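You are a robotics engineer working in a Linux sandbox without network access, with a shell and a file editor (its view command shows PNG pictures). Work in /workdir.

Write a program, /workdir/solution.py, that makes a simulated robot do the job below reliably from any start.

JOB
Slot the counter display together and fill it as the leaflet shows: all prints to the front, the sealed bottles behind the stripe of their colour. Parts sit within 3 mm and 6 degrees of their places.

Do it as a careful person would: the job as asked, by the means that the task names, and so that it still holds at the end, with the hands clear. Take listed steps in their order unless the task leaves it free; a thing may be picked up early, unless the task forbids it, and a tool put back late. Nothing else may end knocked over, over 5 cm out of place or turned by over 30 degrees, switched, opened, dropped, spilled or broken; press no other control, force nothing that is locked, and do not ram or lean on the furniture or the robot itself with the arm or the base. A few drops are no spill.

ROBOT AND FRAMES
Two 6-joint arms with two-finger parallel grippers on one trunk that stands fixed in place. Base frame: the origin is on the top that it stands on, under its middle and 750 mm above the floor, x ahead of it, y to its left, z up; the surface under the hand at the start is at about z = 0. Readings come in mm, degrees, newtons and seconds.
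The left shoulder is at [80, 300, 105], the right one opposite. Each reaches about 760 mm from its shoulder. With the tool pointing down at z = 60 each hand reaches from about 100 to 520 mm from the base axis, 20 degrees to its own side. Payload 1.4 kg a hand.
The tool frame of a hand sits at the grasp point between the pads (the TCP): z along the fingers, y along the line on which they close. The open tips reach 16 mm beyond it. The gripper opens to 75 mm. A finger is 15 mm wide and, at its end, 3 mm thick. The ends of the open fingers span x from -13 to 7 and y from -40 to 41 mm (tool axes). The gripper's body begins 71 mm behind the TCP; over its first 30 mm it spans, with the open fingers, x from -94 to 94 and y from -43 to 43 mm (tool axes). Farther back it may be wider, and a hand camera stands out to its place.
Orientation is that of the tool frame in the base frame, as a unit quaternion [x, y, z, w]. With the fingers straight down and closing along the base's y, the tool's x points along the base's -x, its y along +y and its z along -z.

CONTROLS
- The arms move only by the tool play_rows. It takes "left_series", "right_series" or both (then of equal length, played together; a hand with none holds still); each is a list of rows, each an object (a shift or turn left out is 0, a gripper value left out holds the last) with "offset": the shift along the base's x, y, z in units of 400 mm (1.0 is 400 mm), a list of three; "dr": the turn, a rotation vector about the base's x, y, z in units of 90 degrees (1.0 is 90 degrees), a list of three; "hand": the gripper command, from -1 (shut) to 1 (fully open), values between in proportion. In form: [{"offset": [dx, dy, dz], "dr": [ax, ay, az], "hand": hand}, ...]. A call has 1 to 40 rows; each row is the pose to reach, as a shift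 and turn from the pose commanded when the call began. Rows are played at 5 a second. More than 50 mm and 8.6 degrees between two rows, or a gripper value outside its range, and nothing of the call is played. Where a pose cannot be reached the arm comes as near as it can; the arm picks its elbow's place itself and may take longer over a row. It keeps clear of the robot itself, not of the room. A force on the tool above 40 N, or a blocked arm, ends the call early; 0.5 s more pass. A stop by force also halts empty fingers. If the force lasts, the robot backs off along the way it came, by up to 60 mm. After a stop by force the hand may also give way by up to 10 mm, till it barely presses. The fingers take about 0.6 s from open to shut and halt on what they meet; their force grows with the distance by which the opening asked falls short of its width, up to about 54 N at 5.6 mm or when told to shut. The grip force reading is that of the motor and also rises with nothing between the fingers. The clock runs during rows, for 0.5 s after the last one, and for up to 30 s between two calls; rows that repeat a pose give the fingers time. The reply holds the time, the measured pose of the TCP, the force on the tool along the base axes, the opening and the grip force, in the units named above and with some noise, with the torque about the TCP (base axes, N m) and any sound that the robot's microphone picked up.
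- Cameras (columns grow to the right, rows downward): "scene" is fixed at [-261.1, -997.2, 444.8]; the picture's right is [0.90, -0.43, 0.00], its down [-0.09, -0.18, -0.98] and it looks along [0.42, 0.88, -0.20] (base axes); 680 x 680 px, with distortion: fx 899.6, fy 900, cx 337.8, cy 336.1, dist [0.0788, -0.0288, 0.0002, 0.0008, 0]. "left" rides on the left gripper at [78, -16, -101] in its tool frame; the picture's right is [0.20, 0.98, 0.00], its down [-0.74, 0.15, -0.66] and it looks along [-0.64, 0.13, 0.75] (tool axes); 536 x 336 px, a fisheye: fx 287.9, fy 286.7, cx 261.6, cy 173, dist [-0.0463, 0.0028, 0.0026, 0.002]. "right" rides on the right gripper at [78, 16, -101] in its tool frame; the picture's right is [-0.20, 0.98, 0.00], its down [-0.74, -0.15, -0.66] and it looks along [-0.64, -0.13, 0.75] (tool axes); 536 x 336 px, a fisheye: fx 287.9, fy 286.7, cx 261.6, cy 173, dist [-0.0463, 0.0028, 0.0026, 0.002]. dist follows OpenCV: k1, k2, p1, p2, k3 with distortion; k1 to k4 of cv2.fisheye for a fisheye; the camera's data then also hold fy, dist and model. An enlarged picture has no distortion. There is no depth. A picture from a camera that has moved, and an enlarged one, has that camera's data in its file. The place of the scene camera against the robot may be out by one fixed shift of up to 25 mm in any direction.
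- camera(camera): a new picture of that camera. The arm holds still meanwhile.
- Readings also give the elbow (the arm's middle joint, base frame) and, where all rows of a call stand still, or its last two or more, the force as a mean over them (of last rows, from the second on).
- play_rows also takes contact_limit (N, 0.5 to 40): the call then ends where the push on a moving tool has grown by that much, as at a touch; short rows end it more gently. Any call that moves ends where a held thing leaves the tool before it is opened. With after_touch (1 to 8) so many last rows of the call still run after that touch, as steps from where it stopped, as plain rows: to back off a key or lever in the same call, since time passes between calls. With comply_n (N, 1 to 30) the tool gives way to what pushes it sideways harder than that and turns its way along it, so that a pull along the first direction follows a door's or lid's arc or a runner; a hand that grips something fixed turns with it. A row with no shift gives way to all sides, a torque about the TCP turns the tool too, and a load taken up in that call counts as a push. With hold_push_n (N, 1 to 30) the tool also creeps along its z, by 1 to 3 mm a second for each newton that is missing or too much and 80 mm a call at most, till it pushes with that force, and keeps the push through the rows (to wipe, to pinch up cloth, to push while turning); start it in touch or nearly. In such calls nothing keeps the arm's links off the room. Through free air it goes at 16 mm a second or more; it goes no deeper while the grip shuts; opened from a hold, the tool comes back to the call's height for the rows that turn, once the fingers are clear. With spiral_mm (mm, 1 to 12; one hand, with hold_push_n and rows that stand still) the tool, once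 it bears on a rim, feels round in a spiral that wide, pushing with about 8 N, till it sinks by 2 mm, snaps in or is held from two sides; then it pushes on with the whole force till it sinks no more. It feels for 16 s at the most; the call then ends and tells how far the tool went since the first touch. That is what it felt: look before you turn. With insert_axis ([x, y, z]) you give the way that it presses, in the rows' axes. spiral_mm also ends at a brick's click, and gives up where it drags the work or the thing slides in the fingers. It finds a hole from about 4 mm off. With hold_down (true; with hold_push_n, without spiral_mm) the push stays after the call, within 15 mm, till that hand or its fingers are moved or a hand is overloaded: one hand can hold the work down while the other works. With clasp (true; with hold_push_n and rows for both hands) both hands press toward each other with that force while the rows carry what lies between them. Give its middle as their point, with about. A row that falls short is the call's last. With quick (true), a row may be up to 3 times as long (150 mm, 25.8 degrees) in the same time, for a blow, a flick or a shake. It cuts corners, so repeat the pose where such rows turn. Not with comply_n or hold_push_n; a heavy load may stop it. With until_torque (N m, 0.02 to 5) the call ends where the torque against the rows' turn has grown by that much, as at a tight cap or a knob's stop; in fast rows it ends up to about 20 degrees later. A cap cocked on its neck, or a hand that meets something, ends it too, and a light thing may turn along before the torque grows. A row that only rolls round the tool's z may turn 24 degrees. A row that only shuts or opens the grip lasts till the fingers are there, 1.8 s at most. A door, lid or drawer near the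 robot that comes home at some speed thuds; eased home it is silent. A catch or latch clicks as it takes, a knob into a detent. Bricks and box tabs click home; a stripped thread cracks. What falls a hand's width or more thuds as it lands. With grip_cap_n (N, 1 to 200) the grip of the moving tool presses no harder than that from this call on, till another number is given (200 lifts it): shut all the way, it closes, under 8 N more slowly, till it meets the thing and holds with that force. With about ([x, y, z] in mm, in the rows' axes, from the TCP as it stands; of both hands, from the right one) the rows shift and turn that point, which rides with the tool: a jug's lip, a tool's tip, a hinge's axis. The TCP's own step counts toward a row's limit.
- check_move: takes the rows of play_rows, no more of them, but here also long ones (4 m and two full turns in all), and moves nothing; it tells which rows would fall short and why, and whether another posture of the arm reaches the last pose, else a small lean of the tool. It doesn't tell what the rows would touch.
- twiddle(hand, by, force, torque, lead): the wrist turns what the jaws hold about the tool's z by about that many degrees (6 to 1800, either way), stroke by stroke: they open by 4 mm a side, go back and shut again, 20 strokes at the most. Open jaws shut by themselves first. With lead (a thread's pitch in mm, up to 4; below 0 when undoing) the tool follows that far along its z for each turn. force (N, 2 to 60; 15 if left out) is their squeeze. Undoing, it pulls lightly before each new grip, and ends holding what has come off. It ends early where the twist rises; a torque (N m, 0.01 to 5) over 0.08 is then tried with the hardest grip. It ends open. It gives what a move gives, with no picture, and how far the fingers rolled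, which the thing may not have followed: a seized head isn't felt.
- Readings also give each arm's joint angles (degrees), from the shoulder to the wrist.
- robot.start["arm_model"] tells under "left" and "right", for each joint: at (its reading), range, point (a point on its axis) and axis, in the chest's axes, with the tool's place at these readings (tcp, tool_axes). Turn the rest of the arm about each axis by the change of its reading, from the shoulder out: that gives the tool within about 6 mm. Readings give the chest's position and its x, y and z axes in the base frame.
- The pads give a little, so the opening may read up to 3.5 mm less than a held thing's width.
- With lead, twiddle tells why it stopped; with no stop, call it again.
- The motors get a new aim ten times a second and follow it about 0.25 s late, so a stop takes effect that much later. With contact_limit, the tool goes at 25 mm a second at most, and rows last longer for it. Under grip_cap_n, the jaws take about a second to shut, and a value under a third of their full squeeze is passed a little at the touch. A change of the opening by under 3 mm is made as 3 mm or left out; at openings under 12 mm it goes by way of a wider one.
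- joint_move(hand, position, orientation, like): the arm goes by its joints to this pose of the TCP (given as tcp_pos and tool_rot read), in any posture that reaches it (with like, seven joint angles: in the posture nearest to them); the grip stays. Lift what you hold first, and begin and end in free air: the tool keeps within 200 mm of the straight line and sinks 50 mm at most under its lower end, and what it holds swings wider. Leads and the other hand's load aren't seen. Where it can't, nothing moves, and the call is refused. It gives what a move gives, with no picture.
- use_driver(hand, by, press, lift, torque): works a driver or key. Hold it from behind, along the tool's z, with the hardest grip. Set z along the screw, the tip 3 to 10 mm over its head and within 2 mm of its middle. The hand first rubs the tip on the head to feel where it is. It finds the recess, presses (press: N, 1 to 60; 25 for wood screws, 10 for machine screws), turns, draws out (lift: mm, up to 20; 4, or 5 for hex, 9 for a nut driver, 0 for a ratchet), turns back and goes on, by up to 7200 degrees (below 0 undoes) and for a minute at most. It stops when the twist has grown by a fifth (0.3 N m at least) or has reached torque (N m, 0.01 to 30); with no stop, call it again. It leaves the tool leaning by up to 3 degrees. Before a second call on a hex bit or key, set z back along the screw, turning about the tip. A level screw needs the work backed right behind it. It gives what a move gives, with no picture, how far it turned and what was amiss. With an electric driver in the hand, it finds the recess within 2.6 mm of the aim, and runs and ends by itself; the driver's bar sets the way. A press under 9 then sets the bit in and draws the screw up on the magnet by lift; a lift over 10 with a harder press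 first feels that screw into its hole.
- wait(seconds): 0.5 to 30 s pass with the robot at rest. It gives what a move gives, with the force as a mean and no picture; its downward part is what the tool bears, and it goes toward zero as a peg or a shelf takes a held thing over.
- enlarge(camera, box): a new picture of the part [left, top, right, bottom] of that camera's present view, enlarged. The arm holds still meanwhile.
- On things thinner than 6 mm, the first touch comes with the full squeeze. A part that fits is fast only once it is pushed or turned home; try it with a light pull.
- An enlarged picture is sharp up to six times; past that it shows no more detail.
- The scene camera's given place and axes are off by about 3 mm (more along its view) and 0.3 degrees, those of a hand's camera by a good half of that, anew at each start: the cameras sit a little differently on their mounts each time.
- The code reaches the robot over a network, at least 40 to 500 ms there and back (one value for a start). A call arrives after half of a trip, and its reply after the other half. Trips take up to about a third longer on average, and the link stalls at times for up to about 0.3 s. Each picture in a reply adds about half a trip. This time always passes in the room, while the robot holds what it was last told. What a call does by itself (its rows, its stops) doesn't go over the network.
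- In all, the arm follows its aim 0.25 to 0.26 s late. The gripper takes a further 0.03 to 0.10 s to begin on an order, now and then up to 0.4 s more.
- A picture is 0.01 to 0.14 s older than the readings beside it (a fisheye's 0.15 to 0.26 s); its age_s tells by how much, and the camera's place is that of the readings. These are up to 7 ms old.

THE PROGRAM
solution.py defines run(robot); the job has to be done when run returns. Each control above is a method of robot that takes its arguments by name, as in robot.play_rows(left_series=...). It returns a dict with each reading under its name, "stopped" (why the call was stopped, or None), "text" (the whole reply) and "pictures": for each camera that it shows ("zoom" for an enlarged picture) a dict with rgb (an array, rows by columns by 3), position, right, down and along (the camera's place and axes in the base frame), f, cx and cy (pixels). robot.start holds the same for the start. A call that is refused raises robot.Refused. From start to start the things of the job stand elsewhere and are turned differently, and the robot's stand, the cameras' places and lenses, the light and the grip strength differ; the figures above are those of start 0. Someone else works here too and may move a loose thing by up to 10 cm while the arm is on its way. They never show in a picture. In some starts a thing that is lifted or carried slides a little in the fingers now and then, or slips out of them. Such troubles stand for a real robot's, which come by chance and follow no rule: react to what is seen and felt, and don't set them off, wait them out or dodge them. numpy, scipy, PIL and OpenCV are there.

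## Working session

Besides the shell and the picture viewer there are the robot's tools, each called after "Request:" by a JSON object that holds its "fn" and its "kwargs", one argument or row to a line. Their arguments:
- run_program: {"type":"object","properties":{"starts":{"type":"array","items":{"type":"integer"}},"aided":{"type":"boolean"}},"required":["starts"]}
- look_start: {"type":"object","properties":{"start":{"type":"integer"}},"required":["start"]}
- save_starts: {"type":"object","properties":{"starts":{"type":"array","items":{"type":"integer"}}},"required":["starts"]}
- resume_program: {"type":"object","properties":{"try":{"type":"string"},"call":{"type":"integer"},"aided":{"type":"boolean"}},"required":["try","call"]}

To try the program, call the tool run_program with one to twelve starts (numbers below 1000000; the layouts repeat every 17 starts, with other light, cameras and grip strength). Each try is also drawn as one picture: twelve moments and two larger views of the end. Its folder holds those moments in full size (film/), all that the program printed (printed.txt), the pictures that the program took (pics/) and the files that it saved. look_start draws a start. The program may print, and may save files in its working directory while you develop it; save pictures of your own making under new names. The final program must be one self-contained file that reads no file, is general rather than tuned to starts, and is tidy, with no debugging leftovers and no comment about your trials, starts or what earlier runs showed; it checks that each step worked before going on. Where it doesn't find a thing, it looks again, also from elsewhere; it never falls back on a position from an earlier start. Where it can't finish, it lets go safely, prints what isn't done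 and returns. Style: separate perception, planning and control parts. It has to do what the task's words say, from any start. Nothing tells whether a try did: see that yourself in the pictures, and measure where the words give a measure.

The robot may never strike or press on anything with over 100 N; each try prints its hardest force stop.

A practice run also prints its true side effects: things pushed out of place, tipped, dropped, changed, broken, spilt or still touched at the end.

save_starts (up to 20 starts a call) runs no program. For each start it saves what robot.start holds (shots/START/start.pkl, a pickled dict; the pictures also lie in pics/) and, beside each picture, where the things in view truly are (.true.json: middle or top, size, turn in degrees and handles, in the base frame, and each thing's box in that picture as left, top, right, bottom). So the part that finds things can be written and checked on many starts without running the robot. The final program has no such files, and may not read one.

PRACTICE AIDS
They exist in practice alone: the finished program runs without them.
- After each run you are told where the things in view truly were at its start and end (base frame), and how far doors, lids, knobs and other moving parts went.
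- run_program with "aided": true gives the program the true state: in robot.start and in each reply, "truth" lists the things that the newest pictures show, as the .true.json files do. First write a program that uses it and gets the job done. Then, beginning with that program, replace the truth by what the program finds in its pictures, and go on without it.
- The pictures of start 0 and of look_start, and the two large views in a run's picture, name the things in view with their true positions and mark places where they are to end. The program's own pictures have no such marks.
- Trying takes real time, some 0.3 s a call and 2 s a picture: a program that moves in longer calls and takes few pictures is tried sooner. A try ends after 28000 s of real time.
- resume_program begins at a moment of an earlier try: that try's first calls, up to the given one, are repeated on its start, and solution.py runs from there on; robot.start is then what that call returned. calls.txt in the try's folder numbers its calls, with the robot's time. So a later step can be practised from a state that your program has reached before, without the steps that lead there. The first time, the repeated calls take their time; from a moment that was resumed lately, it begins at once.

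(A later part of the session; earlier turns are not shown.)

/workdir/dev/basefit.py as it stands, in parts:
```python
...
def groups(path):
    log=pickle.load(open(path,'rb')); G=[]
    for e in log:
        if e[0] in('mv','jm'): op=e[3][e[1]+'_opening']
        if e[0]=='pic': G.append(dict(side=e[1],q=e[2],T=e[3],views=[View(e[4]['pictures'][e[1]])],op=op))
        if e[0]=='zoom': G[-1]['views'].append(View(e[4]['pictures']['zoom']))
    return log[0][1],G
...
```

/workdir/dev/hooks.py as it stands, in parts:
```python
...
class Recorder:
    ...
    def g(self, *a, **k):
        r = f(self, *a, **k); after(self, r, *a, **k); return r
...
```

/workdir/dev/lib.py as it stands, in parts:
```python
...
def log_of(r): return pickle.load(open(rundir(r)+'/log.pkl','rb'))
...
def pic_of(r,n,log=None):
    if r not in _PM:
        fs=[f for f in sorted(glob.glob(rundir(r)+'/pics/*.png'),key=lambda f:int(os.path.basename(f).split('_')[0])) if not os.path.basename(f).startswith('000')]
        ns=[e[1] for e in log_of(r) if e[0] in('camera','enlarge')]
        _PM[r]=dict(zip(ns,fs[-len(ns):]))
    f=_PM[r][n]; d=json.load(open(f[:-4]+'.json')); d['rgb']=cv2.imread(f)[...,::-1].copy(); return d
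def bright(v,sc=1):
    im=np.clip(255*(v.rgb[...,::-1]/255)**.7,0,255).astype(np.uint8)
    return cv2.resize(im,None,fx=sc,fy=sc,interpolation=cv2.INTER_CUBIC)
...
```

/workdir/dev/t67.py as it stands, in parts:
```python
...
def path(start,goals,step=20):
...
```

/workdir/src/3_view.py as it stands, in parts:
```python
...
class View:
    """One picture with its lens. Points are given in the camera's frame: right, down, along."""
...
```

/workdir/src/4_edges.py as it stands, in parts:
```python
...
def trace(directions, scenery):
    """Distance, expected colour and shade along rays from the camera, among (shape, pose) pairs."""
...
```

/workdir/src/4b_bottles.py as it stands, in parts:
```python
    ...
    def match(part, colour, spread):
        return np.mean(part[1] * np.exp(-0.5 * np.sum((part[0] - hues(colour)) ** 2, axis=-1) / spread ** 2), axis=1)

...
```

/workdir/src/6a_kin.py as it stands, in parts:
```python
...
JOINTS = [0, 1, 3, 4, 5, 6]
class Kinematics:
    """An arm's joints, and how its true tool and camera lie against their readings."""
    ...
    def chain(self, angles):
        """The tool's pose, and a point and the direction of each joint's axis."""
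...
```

```bash
cd /workdir && cat > dev/t68.py <<'E'
import re,glob,sys,collections,numpy as np
np.set_printoptions(precision=1,suppress=True,linewidth=220)
D=collections.defaultdict(list); Hd=collections.defaultdict(list)
for f in sorted(sum([glob.glob(f'/workdir/runs/{p}*/trace.txt') for p in sys.argv[1:]],[])):
    L=open(f).read().split('\n'); last=None; at=None
    for l in L:
        m=re.match(r'\s+at \[(.*?)\]',l)
        if m: at=np.array(m.group(1).split(),float)
        m=re.match(r'\s+best_of (\d+) (\w+) 2 (\S+) play 1.5 \[(.*)\]',l)
        if m:
            v=np.array(m.group(4).split(),float); n=m.group(2); n='bottle' if n in('lb','mb','rb') else n
            D[n].append((v,f.split('/')[3],int(m.group(1)),at))
for n,r in D.items():
    V=np.array([a[0] for a in r]); A=np.array([max(a[3][2],a[3][5]) for a in r])
    print(n,len(r),'z let go',np.percentile(V[:,2],[0,5,25,50,75,95,100]),'held',np.percentile(A,[0,5,50,95,100]),'x',np.percentile(V[:,0],[0,100]),'y',np.percentile(V[:,1],[0,100]),'ry',np.percentile(V[:,4],[0,100]))
    print('    ',[(a[1],a[2],a[0][2],max(a[3][2],a[3][5])) for a in sorted(r,key=lambda a:-abs(a[0][2]))[:9] if abs(a[0][2])>2])
E
python3 dev/t68.py 026 027 028 029
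```

```text
lsb 36 z let go [0.  0.1 0.2 0.2 1.1 1.9 2.7] held [-0.3  0.2  1.   2.8  6.9] x [-1.   0.5] y [-0.2  0.5] ry [-0.5  0.3]
     [('028_start59', 81, np.float64(2.7), np.float64(2.4)), ('026_start39', 63, np.float64(2.6), np.float64(2.6))]
rsb 36 z let go [-0.2 -0.1 -0.1  0.1  0.1  0.7  2.2] held [0.  0.1 1.4 2.1 2.2] x [-0.4  0.8] y [-0.5  0.4] ry [-0.9  0.2]
     [('026_start35', 88, np.float64(2.2), np.float64(2.0))]
ld 36 z let go [-0.5 -0.2 -0.1  0.1  0.5  1.5  1.9] held [-0.7 -0.1  0.8  2.   4.7] x [-1.   0.9] y [-0.6  0.7] ry [-0.8  0.5]
     []
lsd 36 z let go [-0.4 -0.1  0.2  0.9  1.4  2.1  2.6] held [-0.1 -0.   0.9  2.1  2.6] x [-0.3  1.1] y [-0.5  0.6] ry [-0.7  0.2]
     [('029_start61', 193, np.float64(2.6), np.float64(2.6)), ('028_start52', 183, np.float64(2.2), np.float64(2.0)), ('026_start34', 177, np.float64(2.1), np.float64(2.4))]
rsd 36 z let go [-0.1 -0.1  0.2  0.6  1.1  1.6  2.1] held [-0.1  0.1  0.8  2.   2.4] x [-0.5  1. ] y [-0.8  0.4] ry [-0.8  0.5]
     [('029_start68', 190, np.float64(2.1), np.float64(2.4))]
fb 41 z let go [-0.3  0.3  0.5  0.7  1.7  3.9  4.5] held [-1.  -0.6  0.5  3.   3.5] x [-1.1  1.3] y [-0.5  0.3] ry [-0.8  0. ]
     [('029_start67', 259, np.float64(4.5), np.float64(3.5)), ('029_start67', 258, np.float64(4.1), np.float64(3.5)), ('029_start67', 228, np.float64(3.9), np.float64(3.0)), ('029_start67', 284, np.float64(3.8), np.float64(2.6)), ('029_start67', 227, np.float64(3.6), np.float64(3.0)), ('029_start67', 283, np.float64(3.2), np.float64(2.6)), ('029_start60', 239, np.float64(3.1), np.float64(2.9)), ('028_start59', 246, np.float64(2.9), np.float64(1.9)), ('026_start42', 230, np.float64(2.5), np.float64(2.1))]
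bottle 217 z let go [-1.2 -0.4 -0.2  0.   0.9  3.2  4. ] held [-2.1 -0.5  1.8  3.5 24.7] x [-1.2  3.4] y [-1.7  2.7] ry [-1.7  0.8]
     [('026_start34', 458, np.float64(4.0), np.float64(3.8)), ('026_start34', 433, np.float64(3.8), np.float64(3.9)), ('029_start69', 437, np.float64(3.8), np.float64(3.9)), ('026_start34', 434, np.float64(3.7), np.float64(3.9)), ('028_start53', 396, np.float64(3.5), np.float64(3.3)), ('028_start49', 303, np.float64(3.4), np.float64(3.5)), ('028_start52', 411, np.float64(3.4), np.float64(3.1)), ('028_start52', 412, np.float64(3.4), np.float64(3.1)), ('028_start50', 455, np.float64(3.3), np.float64(3.3))]
sign 33 z let go [-2.8 -2.4 -0.3  0.   0.2  1.2  2. ] held [-3.3 -3.1  0.1  4.6  6.6] x [-2.9  2.3] y [-1.3  7.9] ry [-0.6  0.6]
     [('029_start70', 505, np.float64(-2.8), np.float64(-3.3)), ('029_start71', 566, np.float64(-2.5), np.float64(-3.1)), ('026_start41', 471, np.float64(-2.4), np.float64(-3.1)), ('029_start65', 511, np.float64(-2.3), np.float64(-3.0))]
pt 31 z let go [-1.  -0.6 -0.   0.   0.5  1.9  2.3] held [-1.7 -1.5  0.7  1.9  2. ] x [-1.1  0.7] y [-1.3  0.9] ry [-0.3  0.3]
     [('028_start51', 491, np.float64(2.3), np.float64(2.0)), ('029_start61', 571, np.float64(2.3), np.float64(2.0))]
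```

```bash
cd /workdir && cat dev/end.py | cut -c1-250; OMP_NUM_THREADS=1 python3 dev/end.py 029 | cut -c1-250; cat start0/pics/000_left.json | head -c 600; ls shots | head -3; ls shots/$(ls shots | head -1)/pics
```

```text
# last true pose of each part in an aided run, against its place
import sys,glob,pickle,numpy as np
for d in sorted(glob.glob('/workdir/runs/'+sys.argv[1]+'*')):
    L=pickle.load(open(d+'/log.pkl','rb')); S=[]
    for name,n,kw,rep in L:
        if name=='fit': continue
        for t in rep.get('truth',[]):
            if 'centre' in t and t.get('yaw') is not None: S.append((n,t))
    def last(nm,p,r=15):
        c=[t for n,t in S if nm in t['name'] and np.linalg.norm(np.array(t['centre'])-p)<r]
        return c[-1] if c else None
    y0=290 if int(d.split('start')[-1])%17 in (2,4) else 240
    out=[]
    for nm,p,yaw in [('sloped',(293,68,54.5),0),('sloped',(293,-68,54.5),0),('long',(293,0,37),-90),('short',(293,22.5,37),0),('short',(293,-22.5,37),0),('front',(247.5,0,38),-90)]+[(k,(x,y,80),0) for x in(315.4,270.5) for k,y in(('rose',-45),('mint'
        p=np.array(p)+(0,y0,0); t=last(nm,p)
        if t is None: out.append(nm+' MISSING'); continue
        e=np.linalg.norm(t['centre']-p); a=abs((t['yaw']-yaw+90)%180-90)
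        if e>2.2 or a>3 or t['tilt']>3 or nm=='ticket': out.append('%s %.1fmm y%g t%g'%(nm,e,a,t['tilt']))
    print(d.split('/')[-1],'; '.join(out))
029_start60 rose 2.5mm y0 t0; mint 2.7mm y0 t0; ticket 1.0mm y0 t4
029_start61 lemon 2.5mm y0 t0; ticket 1.4mm y0 t3
029_start62 ticket 1.0mm y0 t4
029_start63 ticket 1.0mm y0 t0
029_start64 ticket 1.0mm y0 t1
029_start65 ticket 1.0mm y0 t3
029_start66 rose 2.7mm y0 t0; lemon 2.5mm y1 t0; ticket 1.0mm y0 t5
029_start67 rose MISSING; mint MISSING; lemon MISSING; rose MISSING; mint MISSING; lemon MISSING; sign MISSING; ticket MISSING
029_start68 rose 2.5mm y0 t0; ticket 1.0mm y0 t1
029_start69 rose 2.5mm y0 t0; mint 2.7mm y1 t0; ticket 1.4mm y0 t2
029_start70 ticket 1.0mm y0 t2
029_start71 ticket 1.4mm y0 t4
{"position": [318.9, 279.7, 223.9], "right": [-0.2045, 0.9789, -0.001], "down": [0.7539, 0.1582, 0.6377], "along": [0.6244, 0.1297, -0.7703], "f": 287.9, "cx": 261.6, "cy": 173.0, "fy": 286.7, "dist": [-0.0463, 0.0028, 0.0026, 0.002], "model": "fisheye", "age_s": 0.211}0
1
10
000_left.json
000_left.png
000_left.true.json
000_right.json
000_right.png
000_right.true.json
000_scene.json
000_scene.png
000_scene.true.json
```

```bash
cd /workdir && cat > dev/t69.py <<'E'
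import re,glob,sys,pickle,numpy as np
np.set_printoptions(precision=1,suppress=True,linewidth=220)
R=[]
for d in sorted(sum([glob.glob(f'/workdir/runs/{p}*') for p in sys.argv[1:]],[])):
    L=pickle.load(open(d+'/log.pkl','rb')); S=[]
    for name,n,kw,rep in L:
        if name=='fit': continue
        for t in rep.get('truth',[]):
            if 'centre' in t and t.get('yaw') is not None: S.append((n,t))
    y0=290 if int(d.split('start')[-1])%17 in (2,4) else 240
    at=[]; 
    for l in open(d+'/trace.txt'):
        m=re.match(r'\s+at \[(.*?)\] rot \[(.*?)\] hand \[(.*?)\] F \[(.*?)\]',l)
        if m: at.append([np.array(g.split(),float) for g in m.groups()])
        m=re.match(r'\s+best_of (\d+) ([lmr])b 2 (\S+) play 1.5 \[(.*)\]',l)
        if m:
            n=int(m.group(1)); v=np.array(m.group(4).split(),float); k={'l':('lemon',45),'m':('mint',0),'r':('rose',-45)}[m.group(2)]
            c=[np.array(t['centre']) for u,t in S if u==n and k[0] in t['name'] and abs(t['centre'][1]-y0-k[1])<8 and abs(t['centre'][0]-293)<30]
            if not c: continue
            c=min(c,key=lambda p:p[0]); x0=315.4 if c[0]>293 else 270.7; p=np.array([x0,y0+k[1],80])
            prev=[np.array(t['centre']) for u,t in S if u<n-1 and k[0] in t['name'] and np.linalg.norm(np.array(t['centre'])-p)<9][-1:]
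            e=[np.array(t['centre']) for u,t in S if k[0] in t['name'] and np.linalg.norm(np.array(t['centre'])-p)<9][-1]
            a=at[-1]; R.append((x0,k[1],*(c-p)[:2],*(e-p)[:2],*v[:2],*((a[0][:3]+a[0][3:])/2)[:2],*(((prev or [c])[0]-p)[:2]),*a[1][:2],*a[2][3:]))
R=np.array(R); np.save('/tmp/bot.npy',R)
for x0 in (315.4,270.7):
  for y in (-45,0,45):
    r=R[(R[:,0]==x0)&(R[:,1]==y)]
    print(x0,y,len(r),'let go',r[:,2:4].mean(0),r[:,2:4].std(0),'end',r[:,4:6].mean(0),r[:,4:6].std(0),'seen',r[:,6:8].mean(0),'held seen',r[:,8:10].mean(0),r[:,8:10].std(0),'held true',r[:,10:12].mean(0),'max',np.sort(np.linalg.norm(r[:,4:6],axis=1))[-3:])
print(np.corrcoef(R[:,[2,6,8,10,13]].T).round(2).tolist()[0]); print(np.corrcoef(R[:,[3,7,9,11,12]].T).round(2).tolist()[0])
E
OMP_NUM_THREADS=1 python3 dev/t69.py 026 027 028 029
```

```text
315.4 -45 38 let go [ 1.2 -0.1] [1.3 0.8] end [ 0.7 -0.2] [0.9 0.8] seen [ 0.6 -0.1] held seen [ 1.6 -0.6] [6.8 3.3] held true [ 1.2 -0.1] max [1.9 2.4 2.8]
315.4 0 35 let go [ 0.4 -0.5] [1.3 0.8] end [ 0.1 -0.5] [0.9 0.8] seen [0.5 0.1] held seen [0.7 0.3] [1.2 0.7] held true [ 0.4 -0.5] max [2.1 2.1 2.1]
315.4 45 35 let go [0.4 0. ] [1.2 0.9] end [ 0.3 -0. ] [0.8 0.9] seen [0.9 0.3] held seen [0.5 0.7] [1.  0.7] held true [0.4 0. ] max [2.1 2.1 2.4]
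270.7 -45 34 let go [1.  0.3] [0.9 0.7] end [0.9 0.3] [0.8 0.7] seen [0.5 0.2] held seen [0.2 0.2] [0.8 0.6] held true [1.  0.3] max [2.5 2.5 2.5]
270.7 0 42 let go [ 0.9 -0. ] [0.9 0.7] end [0.8 0. ] [0.9 0.7] seen [ 0.6 -0. ] held seen [ 0.2 -0.1] [0.9 0.7] held true [ 0.9 -0. ] max [2.5 2.5 2.5]
270.7 45 33 let go [ 1.1 -0. ] [0.8 0.6] end [1.1 0. ] [0.8 0.7] seen [1.  0.1] held seen [ 0.3 -0.1] [0.8 0.5] held true [ 1.1 -0. ] max [2.3 2.5 2.5]
[1.0, 0.78, 0.04, 1.0, -0.05]
[1.0, 0.58, 0.14, 1.0, 0.06]
```

```bash
cd /workdir && python3 dev/ev.py 029_start62 345 375 | cut -c1-190 | grep -v -E "fit [0-9]+ base|best_of" | head -50; echo ......; python3 dev/ev.py 029_start71 274 282 | cut -c1-190| grep -v -E "fit [0-9]+ base|best_of"; echo ....;  python3 dev/ev.py 029_start71 312 322 | cut -c1-190| grep -v -E "fit [0-9]+ base|best_of"; echo ....; python3 dev/ev.py 029_start71 430 452 | cut -c1-190| grep -v -E "fit [0-9]+ base"
```

```text
350 play open 18.6 | sls11 280,417,65 y146 t1
351 play open 18.6 | sls11 281,417,90 y146 t1
353 play open 0.1 | sls11 284,418,64 y142 t0
354 play open 49.8 | tsb7 474,-114,127 y-91 t1
362 play open 18.8 | sls11 285,419,65 y142 t1
363 play open 18.8 | sls11 286,419,89 y142 t1
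364 enla open None | sls11 286,420,89 y142 t1
365 play open 18.8 | sls11 305,284,188 y179 t7
367 play open 18.8 | sls11 318,289,154 y178 t2
368 play open 18.8 | sls11 317,288,154 y178 t2
369 play open 18.8 | sls11 317,287,156 y178 t2
371 play open 18.6 | tsb7 474,-114,126 y-91 t1; sls11 315,285,142 y179 t2
373 play open 18.6 | sls11 316,286,125 y179 t1
......
277 play open 18.7 | sms12 365,416,64 y-162 t1
278 play open 13.4 | sms12 364,416,64 y-157 t0
281 play open 49.6 | tsb7 470,-118,121 y-90 t2
....
317 play open 18.7 | sls8 368,481,65 y0 t1
318 play open 18.7 | sls8 368,481,89 y0 t1
320 play open 0.0 | tsb7 470,-118,119 y-90 t2; sls8 357,475,65 y0 t2; srs13 275,472,24 y-60 t90
321 play open 50.0 | tsb7 470,-118,119 y-90 t3; sls8 355,476,64 y0 t0
....
431 play open 37.4 | srs13 274,473,23 y-61 t90; sbt18 300,450,6 y-92 t0
432 play open 37.4 | srs13 348,445,41 y47 t88
433 play open 37.4 | srs13 348,444,42 y47 t88
434 play open 37.4 | srs13 349,444,41 y47 t88
435 play open 37.4 | srs13 349,444,25 y47 t88
436 play open 49.4 | srs13 350,445,24 y49 t90
437 play open 59.2 | srs13 351,445,24 y49 t90; sbt18 302,452,6 y-92 t0
439 play open 49.4 | tsb7 470,-119,116 y-90 t3
441 play open 40.3 | tsb7 470,-120,116 y-90 t3
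443 play open 40.3 | srs13 351,446,24 y49 t90
444 play open 18.7 | srs13 349,450,23 y49 t92; sbt18 301,452,6 y-92 t0
445 play open 18.7 | srs13 346,448,70 y71 t3
446 play open 18.7 | srs13 345,450,70 y72 t3
447 play open 18.7 | srs13 346,451,71 y72 t3
448 play open 18.7 | srs13 348,451,64 y72 t1
449 play open 30.7 | tsb7 470,-120,115 y-90 t3; srs13 348,450,64 y72 t0
```

```bash
cd /workdir && grep -E "LEAN|TROUBLE" runs/029_start62/trace.txt | tr '\n' ' '; echo; for s in runs/02[789]_start*; do echo -n "$s: "; grep LEAN $s/trace.txt | awk '{printf "%s ",$2}'; echo; done | cut -c6-; grep -E "^(6[1-9][0-9]) " runs/029_start62/truth.txt | sed -E 's/^([0-9]+) .*(pt [^;]*);.*/\1 \2/' | uniq -f1 | tr '\n' ';'
```

```text
  TROUBLE 353 Slipped('it slipped out of the fingers')   TROUBLE 462 Slipped('dropped for practice')   LEAN 8.5   LEAN -11.0   LEAN -11.0   LEAN 6.5   LEAN -11.0   LEAN -11.0   LEAN -10.0   TROUBLE 659 Trouble('it leans')   LEAN 9.5   LEAN -11.0   LEAN -11.0   LEAN -11.0   LEAN 9.0   LEAN -6.0 
027_start45: 
028_start46: 8.0 8.0 -7.0 8.0 -1.5 
028_start47: 8.5 -7.0 4.0 -12.0 8.5 -7.0 6.0 -6.0 
028_start48: 9.5 -6.0 
028_start49: 9.0 -6.0 
028_start50: 8.5 -6.5 -5.0 
028_start51: 9.0 -3.5 
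028_start52: 
028_start53: 9.0 -4.5 
028_start54: 9.0 9.0 -6.0 
028_start56: 
028_start57: 9.0 -7.5 2.5 
028_start59: 
029_start60: 9.5 -7.5 2.5 
029_start61: 8.5 -8.0 3.0 
029_start62: 8.5 -11.0 -11.0 6.5 -11.0 -11.0 -10.0 9.5 -11.0 -11.0 -11.0 9.0 -6.0 
029_start63: 9.0 8.0 -7.0 -1.5 
029_start64: 8.5 9.0 -3.5 
029_start65: 9.5 9.5 -6.5 3.5 -11.0 8.5 -4.5 
029_start66: 8.5 -5.5 
029_start67: 
029_start68: 9.0 8.0 -2.5 
029_start69: 8.0 -3.0 
029_start70: 9.5 -3.5 
029_start71: 8.5 -5.5 
610 pt 221,240,28 y-90.0 t5;611 pt 221,241,29 y-90.0 t5;612 pt 220,240,28 y-90.0 t10;620 pt 224,240,28 y-90.0 t8;621 pt 224,240,28 y-90.0 t10;626 pt 222,240,28 y-90.0 t2;627 pt 224,240,28 y-90.0 t10;632 pt 221,240,28 y-90.0 t3;633 pt 220,240,28 y-90.0 t8;639 pt 224,240,28 y-90.0 t7;640 pt 224,240,28 y-90.0 t10;646 pt 223,240,28 y-90.0 t3;647 pt 224,240,28 y-90.0 t10;651 pt 222,240,28 y-90.0 t1;652 pt 224,240,28 y-90.0 t10;658 pt 221,240,28 y-90.0 t7;659 pt 220,240,28 y-90.0 t10;665 pt 224,240,28 y-90.0 t9;666 pt 224,240,28 y-90.0 t10;672 pt 222,240,28 y-90.0 t3;673 pt 224,240,28 y-90.0 t10;677 pt 223,240,28 y-90.0 t6;678 pt 224,240,28 y-90.0 t10;684 pt 221,240,28 y-90.0 t4;685 pt 220,240,28 y-90.0 t10;690 pt 223,240,28 y-90.0 t4;
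```

```bash
cd /workdir && cat dev/t63.py dev/t64.py | cut -c1-250; grep -E "move 4(3[6-9]|4[0-9])" runs/029_start71/trace.txt | cut -c1-200; cat > dev/t70.py <<'E'
import sys; sys.path.insert(0,'/workdir/dev'); from lib import *
r,a,b=sys.argv[1],int(sys.argv[2]),int(sys.argv[3])
L=log_of(r); k=Kinematics(L[0][3],'left')
for name,n,kw,rep in L:
    if name=='play_rows' and a<=n<=b and 'left_series' in kw:
        q=np.array(rep['left_joint angles'])[JOINTS]; T,P,A=k.chain(q)
        print(n,q.round(),'tool',T[:3,3].round(),'z',T[:3,2].round(2),'elbow',np.round(rep['left_elbow']),'j5',P[3].round(),'j6',P[4].round(),'F',rep['left_contact_force'],rep['stopped'])
E
OMP_NUM_THREADS=1 python3 dev/t70.py 029_start71 425 452
```

```text
import sys; sys.path.insert(0,'/workdir/dev'); from lib import *
L=log_of(sys.argv[1]); a,b=map(int,sys.argv[2:4])
for name,n,kw,rep in L:
    if name=='play_rows' and a<=n<=b:
        rows=kw.get('left_series') or kw.get('right_series')
        print(n,len(rows),'q',rep['left_joint angles'],'tcp',rep['left_tcp_pos'],'elbow',rep['left_elbow'],'F',rep['left_contact_force'],rep['stopped'] and rep['text'].split('\n')[0][:110])
print(L[0][3]['arm_model']['left'])
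import sys; sys.path.insert(0,'/workdir/dev'); from lib import *
for d in sorted(glob.glob('/workdir/runs/02[5678]_start*')):
    r=os.path.basename(d)
    try: L=log_of(r)
    except Exception: continue
    if 'arm_model' not in L[0][3]: continue
    k=Kinematics(L[0][3],'left'); best=(0,)
    for name,n,kw,rep in L:
        if name!='play_rows' or 'left_series' not in kw: continue
        q=np.array(rep['left_joint angles'])[JOINTS]; tool,P,A=k.chain(q)
        if rep['stopped']: print('   stop',n,P[3].round(),P[4].round(),P[5].round(),q)
        elif P[4][1]>best[0]: best=(P[4][1].round(),n,P[3].round(),P[4].round(),P[5].round())
    print(r,int(r.split('start')[1])%17,best)
  move 437 l [329. 460.  65.] miss [ 0.7  1.1 -0.9 -0.1 -0.2  0.2] dq [-0.2  0.2 -0.  -0.3 -0.2 -0. ] sag [ 0.1 -0.  -0.2 -0.2 -0.   0.2]
  move 438 l [316. 422. 190.] miss [ 1.7 -0.1  0.4  2.7 -5.3  0.3] dq [ 0.1  0.4 -0.6  0.2  0.   0.4] sag [ 0.1 -0.  -0.2 -0.2 -0.   0.2]
  move 439 l [364. 427. 139.] miss [ 1.5 -1.2 -0.7  1.7 -7.7 -2.6] dq [ 0.   0.  -0.1 -0.3 -0.4  0.6] sag [ 0.1 -0.  -0.2 -0.2 -0.   0.2]
  move 441 l [396. 409.  64.] miss [ 0.2  3.2  9.4  0.5 -1.6 -0.3] dq [-0.3 -2.   0.6 -0.4  0.5 -0.4] sag [ 0.1 -0.  -0.2 -0.2 -0.   0.2]
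  move 442 l [390. 414.  30.] miss [ 4.9 -2.4  7.5  0.3 -2.   0.2] dq [ 0.4 -1.2 -0.6 -0.1 -0.2  0.6] sag [ 0.3  0.5 -0.5  0.  -0.3  0.4]
  move 443 l [389. 414.  30.] miss [ 4.4 -2.   7.3  0.2 -1.6  0. ] dq [ 0.4 -1.1 -0.6  0.1 -0.1  0.4] sag [ 0.   0.9 -0.2  0.  -0.2  0.1]
  move 445 l [339. 446. 122.] miss [-0.5 -3.5 -3.8 -1.1  0.7 -0.6] dq [ 0.1  0.2 -0.   0.9 -0.7  0.3] sag [ 0.3  0.5 -0.5  0.  -0.3  0.4]
  move 446 l [339. 447. 122.] miss [-1.2 -1.7 -3.6 -0.6  0.8 -0.2] dq [ 0.2  0.2 -0.   0.8  0.1  0.1] sag [ 0.2  0.3 -0.5 -0.5  0.1  0.2]
  move 447 l [339. 448. 123.] miss [-0.5 -0.8 -2.  -0.4  0.4  0.1] dq [ 0.1  0.2 -0.1  0.4 -0.   0.1] sag [ 0.1  0.2 -0.5 -0.9  0.1  0.1]
  move 448 l [340. 447. 116.] miss [ 5.1  1.3  8.2  0.6 -1.3 -0.3] dq [ 0.1  0.2 -0.9 -0.7 -0.4 -0. ] sag [ 0.1  0.2 -0.5 -0.9  0.1  0.1]
425 [-40.   3.  98.  76.  89.  -7.] tool [254. 464. 138.] z [ 0.05  0.02 -1.  ] elbow [ 86. 321. 369.] j5 [279. 483. 380.] j6 [312. 511. 308.] F [-0.2, 1.1, 2.1] None
427 [-38.  16. 101.  61.  89.  -7.] tool [296. 486.  59.] z [ 0.03 -0.   -1.  ] elbow [133. 357. 359.] j5 [326. 507. 300.] j6 [359. 533. 227.] F [-0.4, 0.5, 1.9] None
428 [-38.  19. 106.  54.  89.  -7.] tool [295. 488.  23.] z [ 0.03 -0.01 -1.  ] elbow [142. 365. 355.] j5 [326. 511. 264.] j6 [358. 536. 191.] F [0.6, -0.5, 2.9] None
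429 [-38.  19. 106.  54.  89.  -7.] tool [295. 487.  23.] z [ 0.03 -0.01 -1.  ] elbow [142. 365. 355.] j5 [327. 510. 264.] j6 [359. 536. 191.] F [-0.2, -0.8, 1.6] None
430 [-38.  19. 106.  54.  89.  -7.] tool [295. 488.  23.] z [ 0.03 -0.01 -1.  ] elbow [142. 365. 355.] j5 [326. 511. 264.] j6 [358. 536. 191.] F [-0.4, -0.5, 1.9] None
431 [-39.  19. 106.  54.  89.  -7.] tool [294. 489.  22.] z [ 0.03 -0.01 -1.  ] elbow [142. 365. 355.] j5 [325. 512. 263.] j6 [357. 537. 190.] F [-0.6, -1.1, 1.6] None
432 [-40.  10. 113.  56.  89. 101.] tool [332. 466.  40.] z [ 0.02 -0.01 -1.  ] elbow [112. 343. 365.] j5 [294. 496. 279.] j6 [325. 521. 205.] F [-0.3, 0.3, 0.9] None
433 [-40.  11. 112.  57.  89. 101.] tool [332. 466.  42.] z [ 0.01 -0.02 -1.  ] elbow [113. 345. 364.] j5 [296. 497. 281.] j6 [326. 522. 207.] F [-4.1, -2.1, -2.2] None
434 [-40.  11. 113.  56.  89. 101.] tool [334. 466.  41.] z [ 0.02 -0.01 -1.  ] elbow [113. 344. 364.] j5 [296. 495. 280.] j6 [327. 521. 207.] F [2.7, 2.3, 1.1] None
435 [-40.  12. 115.  52.  89. 101.] tool [333. 467.  24.] z [ 0.02 -0.01 -1.  ] elbow [118. 348. 363.] j5 [295. 497. 263.] j6 [326. 522. 190.] F [-0.3, 0.2, 1.4] None
436 [-40.  12. 116.  52.  89. 101.] tool [333. 467.  23.] z [ 0.02 -0.01 -1.  ] elbow [118. 348. 363.] j5 [295. 496. 262.] j6 [325. 522. 188.] F [-0.7, -0.8, 1.3] None
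437 [-40.   9. 108.  62.  89. 102.] tool [335. 467.  67.] z [ 0.03 -0.01 -1.  ] elbow [107. 339. 366.] j5 [295. 495. 306.] j6 [327. 521. 233.] F [0.6, 0.2, -2.5] None
438 [-26.   9.  79.  86.  89.   2.] tool [319. 422. 191.] z [ 0.11  0.03 -0.99] elbow [115. 327. 366.] j5 [332. 434. 435.] j6 [375. 456. 366.] F [3.8, 2.9, 2.6] None
439 [ -8.  24.  79.  85. 109. -47.] tool [362. 429. 137.] z [-0.17  0.3  -0.94] elbow [184. 318. 347.] j5 [434. 354. 352.] j6 [462. 358. 274.] F [1.0, 0.3, 1.5] None
441 [ -6.  39.  74.  83. 107. -41.] tool [394. 410.  61.] z [-0.29  0.27 -0.92] elbow [247. 318. 309.] j5 [494. 343. 268.] j6 [512. 344. 186.] F [0.9, 0.7, -0.2] stopped in row 6 (left hand): the arm was blocked (forearm on something outside); the commanded pose is now the measured one
442 [ -7.  40.  81.  75. 107. -42.] tool [388. 415.  28.] z [-0.29  0.26 -0.92] elbow [248. 322. 308.] j5 [487. 350. 236.] j6 [506. 352. 154.] F [-0.2, -0.8, 5.2] None
443 [ -7.  40.  81.  75. 107. -42.] tool [387. 416.  27.] z [-0.29  0.26 -0.92] elbow [248. 322. 308.] j5 [487. 350. 235.] j6 [506. 352. 153.] F [-3.6, -1.6, 6.7] None
444 [ -7.  40.  82.  75. 108. -42.] tool [383. 418.  26.] z [-0.31  0.27 -0.91] elbow [248. 322. 307.] j5 [487. 351. 230.] j6 [503. 353. 148.] F [-5.3, -0.7, 3.1] None
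445 [-30. -33. 150.  -2.  86.   3.] tool [343. 449. 128.] z [ 0.81  0.4  -0.42] elbow [-48. 238. 326.] j5 [165. 361. 269.] j6 [238. 403. 274.] F [-0.3, 0.4, 1.8] None
446 [-30. -33. 150.  -2.  87.   2.] tool [343. 451. 129.] z [ 0.81  0.41 -0.42] elbow [-48. 238. 326.] j5 [165. 360. 270.] j6 [238. 402. 275.] F [-0.6, -0.1, -1.1] None
447 [-30. -33. 150.  -2.  87.   2.] tool [343. 452. 130.] z [ 0.81  0.41 -0.41] elbow [-48. 238. 326.] j5 [165. 361. 270.] j6 [237. 403. 275.] F [0.2, -0.5, -0.8] None
448 [-29. -33. 153.  -7.  88.   2.] tool [345. 450. 123.] z [ 0.82  0.42 -0.39] elbow [-50. 239. 325.] j5 [163. 357. 256.] j6 [236. 397. 264.] F [2.6, 1.6, 3.3] None
449 [-29. -34. 154.  -7.  89.   2.] tool [344. 450. 121.] z [ 0.82  0.42 -0.39] elbow [-50. 239. 325.] j5 [162. 356. 254.] j6 [235. 396. 262.] F [1.7, 2.3, 1.5] None
450 [-29. -48. 154.   7.  89.   2.] tool [308. 430. 142.] z [ 0.82  0.43 -0.38] elbow [-96. 214. 280.] j5 [125. 336. 274.] j6 [198. 376. 283.] F [-0.8, 1.2, -1.4] None
451 [-29.   8.  80.  85.  89.   2.] tool [311. 436. 191.] z [ 0.12  0.05 -0.99] elbow [109. 327. 367.] j5 [320. 446. 435.] j6 [363. 470. 366.] F [-3.6, -3.1, -3.3] None
452 [-29.   3.  91.  74.  89.   2.] tool [312. 436. 166.] z [ 0.18  0.08 -0.98] elbow [ 89. 316. 369.] j5 [306. 438. 410.] j6 [353. 464. 345.] F [4.0, 1.8, 3.1] None
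```

```bash
cd /workdir && ls runs/029_start71/film | head -20; python3 - <<'E'
import sys; sys.path.insert(0,'/workdir/dev'); from lib import *
ims=[bright(View(pic_of('029_start71',n)),1.2) for n in (440,)]+[cv2.imread('runs/029_start71/pics/000_scene.png'),cv2.imread('runs/029_start71/pics/000_left.png')]
cv2.imwrite('v/a.png',np.hstack([cv2.resize(i,(int(i.shape[1]*600/i.shape[0]),600)) for i in ims]))
E
cat shots/3/pics/000_scene.true.json | python3 -c "
import json,sys
d=json.load(sys.stdin); d=d.get('things',d) if isinstance(d,dict) else d
for t in d: print({k:v for k,v in t.items() if k in('name','centre','top','size','yaw','tilt')})" | cut -c1-170 | tail -14
```

```text
00_0s.png
01_64s.png
02_89s.png
03_131s.png
04_189s.png
05_263s.png
06_330s.png
07_459s.png
08_634s.png
09_834s.png
10_934s.png
11_1073s.png
{'name': 'short divider', 'centre': [300.0, 40.0, 33.0], 'size': [86.0, 3.0, 50.0], 'yaw': -90.0, 'tilt': 3}
{'name': 'long divider', 'centre': [335.0, 40.0, 33.0], 'size': [131.0, 3.0, 50.0], 'yaw': -90.0, 'tilt': 0}
{'name': 'striped front board', 'centre': [369.0, 40.0, 34.0], 'size': [129.0, 4.0, 52.0], 'yaw': -90.0, 'tilt': 0}
{'name': 'sloped side board', 'centre': [403.0, 40.0, 51.0], 'size': [84.0, 4.0, 85.0], 'yaw': -90.0, 'tilt': 0}
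{'name': 'sloped side board', 'centre': [437.0, 40.0, 51.0], 'size': [84.0, 4.0, 85.0], 'yaw': -90.0, 'tilt': 0}
{'name': 'tall sign board', 'centre': [474.0, 40.0, 101.0], 'size': [129.0, 4.0, 185.0], 'yaw': -90.0, 'tilt': 2}
{'name': 'sealed lemon spray', 'centre': [367.0, 481.0, 64.0], 'size': [39.0, 39.0, 120.0], 'yaw': -2.0, 'tilt': 0}
{'name': 'sealed mint spray', 'centre': [235.0, 486.0, 64.0], 'size': [39.0, 39.0, 120.0], 'yaw': 48.0, 'tilt': 0}
{'name': 'sealed rose spray', 'centre': [299.0, 418.0, 64.0], 'size': [39.0, 39.0, 120.0], 'yaw': 98.0, 'tilt': 0}
{'name': 'sealed lemon spray', 'centre': [422.0, 325.0, 60.0], 'size': [39.0, 39.0, 120.0], 'yaw': 22.0, 'tilt': 0}
{'name': 'sealed mint spray', 'centre': [365.0, 415.0, 64.0], 'size': [39.0, 39.0, 120.0], 'yaw': -162.0, 'tilt': 0}
{'name': 'sealed rose spray', 'centre': [301.0, 484.0, 64.0], 'size': [39.0, 39.0, 120.0], 'yaw': -112.0, 'tilt': 0}
{'name': 'dust cap', 'centre': [395.0, -248.0, 112.0], 'size': [20.0, 20.0, 28.0], 'yaw': 40.0, 'tilt': 0}
{'name': 'black spray button', 'centre': [395.0, -248.0, 113.0]}
```

View /workdir/v/a.png

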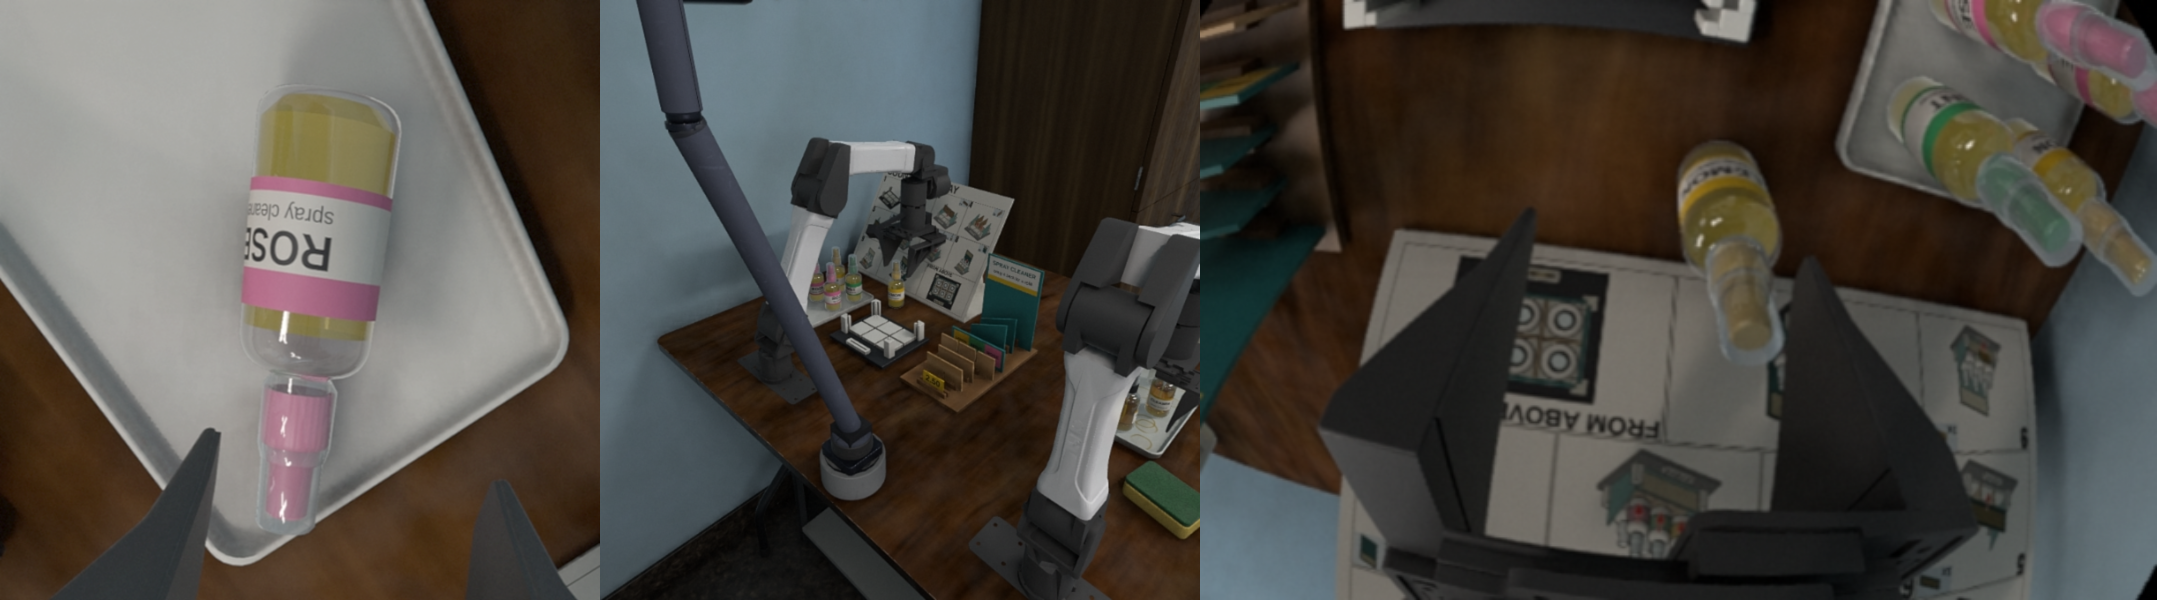

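```bash
cd /workdir && for f in runs/*/trace.txt; do awk -v f=$f '/^STEP/{s=$0} /held thing left/{print f, s, "|", $2}' $f; done | cut -c6-150; echo; for f in runs/02[5-9]*/trace.txt; do awk -v f=$f '/^STEP/{s=$0} /TROUBLE/&&!/practice/{print f, s, "|", $0}' $f; done | cut -c6-170; ls runs | wc -l
```

```text
026_start45/trace.txt STEP 12 fill the front middle cell call 381 t 670.9 | 391
029_start62/trace.txt STEP 10 put in bottle 3 of 6 call 340 t 491.4 | 353
029_start71/trace.txt STEP 9 put in bottle 2 of 6 call 267 t 409.7 | 280
029_start71/trace.txt STEP 10 put in bottle 3 of 6 call 308 t 461.9 | 320

025_start1/trace.txt STEP 6 fit the right short divider call 166 t 296.2 |   TROUBLE 316 Trouble('it does not enter its slot')
025_start1/trace.txt STEP 7 fit the front board call 382 t 591.2 |   TROUBLE 436 Stuck('it does not sit in its place')
025_start16/trace.txt STEP 1 take up the sign call 13 t 41.5 |   TROUBLE 24 Moved('the rack is not where it was')
025_start17/trace.txt STEP 10 fill the back left cell call 329 t 451.5 |   TROUBLE 422 Trouble('no lemon bottle is found')
025_start17/trace.txt STEP 10 fill the back left cell call 422 t 566.3 |   TROUBLE 512 Trouble('no lemon bottle is found')
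025_start17/trace.txt STEP 13 fill the front left cell call 649 t 852.7 |   TROUBLE 708 Trouble('no lemon bottle is found')
025_start28/trace.txt STEP 14 fit the sign call 478 t 637.7 |   TROUBLE 626 Trouble('it does not enter its slot')
025_start29/trace.txt STEP 6 fit the right short divider call 152 t 284.5 |   TROUBLE 291 Trouble('it does not enter its slot')
026_start38/trace.txt STEP 16 stand the price ticket upright call 503 t 950.0 |   TROUBLE 549 Trouble('it leans')
026_start45/trace.txt STEP 12 fill the front middle cell call 381 t 670.9 |   TROUBLE 391 Slipped('it slipped out of the fingers')
026_start45/trace.txt STEP 12 fill the front middle cell call 391 t 688.1 |   TROUBLE 421 Trouble('no mint bottle is found')
026_start45/trace.txt STEP 12 fill the front middle cell call 421 t 740.0 |   TROUBLE 449 Trouble('no mint bottle is found')
028_start47/trace.txt STEP 16 stand the price ticket upright call 505 t 818.8 |   TROUBLE 548 Trouble('it leans')
028_start49/trace.txt STEP 5 fit the left short divider call 117 t 219.6 |   TROUBLE 173 Trouble('it does not enter its slot')
028_start52/trace.txt STEP 12 put in bottle 5 of 6 call 440 t 646.2 |   TROUBLE 486 Trouble('no bottle is found that can be taken')
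028_start52/trace.txt STEP 12 put in bottle 5 of 6 call 486 t 771.5 |   TROUBLE 532 Trouble('no bottle is found that can be taken')
028_start52/trace.txt STEP 12 put in bottle 5 of 6 call 532 t 904.2 |   TROUBLE 576 Trouble('no bottle is found that can be taken')
028_start54/trace.txt STEP 5 fit the left short divider call 135 t 233.7 |   TROUBLE 192 Trouble('it does not enter its slot')
028_start56/trace.txt STEP 13 put in bottle 6 of 6 call 442 t 625.9 |   TROUBLE 504 Trouble('no bottle is found that can be taken')
028_start56/trace.txt STEP 13 put in bottle 6 of 6 call 504 t 786.9 |   TROUBLE 542 Trouble('no bottle is found that can be taken')
028_start59/trace.txt STEP 8 put in bottle 1 of 6 call 246 t 368.1 |   TROUBLE 268 Trouble('it slides in the fingers')
028_start59/trace.txt STEP 13 put in bottle 6 of 6 call 441 t 637.0 |   TROUBLE 479 Trouble('no bottle is found that can be taken')
028_start59/trace.txt STEP 13 put in bottle 6 of 6 call 479 t 745.4 |   TROUBLE 517 Trouble('no bottle is found that can be taken')
028_start59/trace.txt STEP 13 put in bottle 6 of 6 call 517 t 869.9 |   TROUBLE 555 Trouble('no bottle is found that can be taken')
029_start62/trace.txt STEP 10 put in bottle 3 of 6 call 340 t 491.4 |   TROUBLE 353 Slipped('it slipped out of the fingers')
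029_start62/trace.txt STEP 16 stand the price ticket upright call 614 t 991.6 |   TROUBLE 659 Trouble('it leans')
029_start67/trace.txt STEP 7 fit the front board call 197 t 301.3 |   TROUBLE 284 Stuck('it does not sit in its place')
029_start71/trace.txt STEP 9 put in bottle 2 of 6 call 267 t 409.7 |   TROUBLE 280 Slipped('it slipped out of the fingers')
029_start71/trace.txt STEP 10 put in bottle 3 of 6 call 308 t 461.9 |   TROUBLE 320 Slipped('it slipped out of the fingers')
98
```

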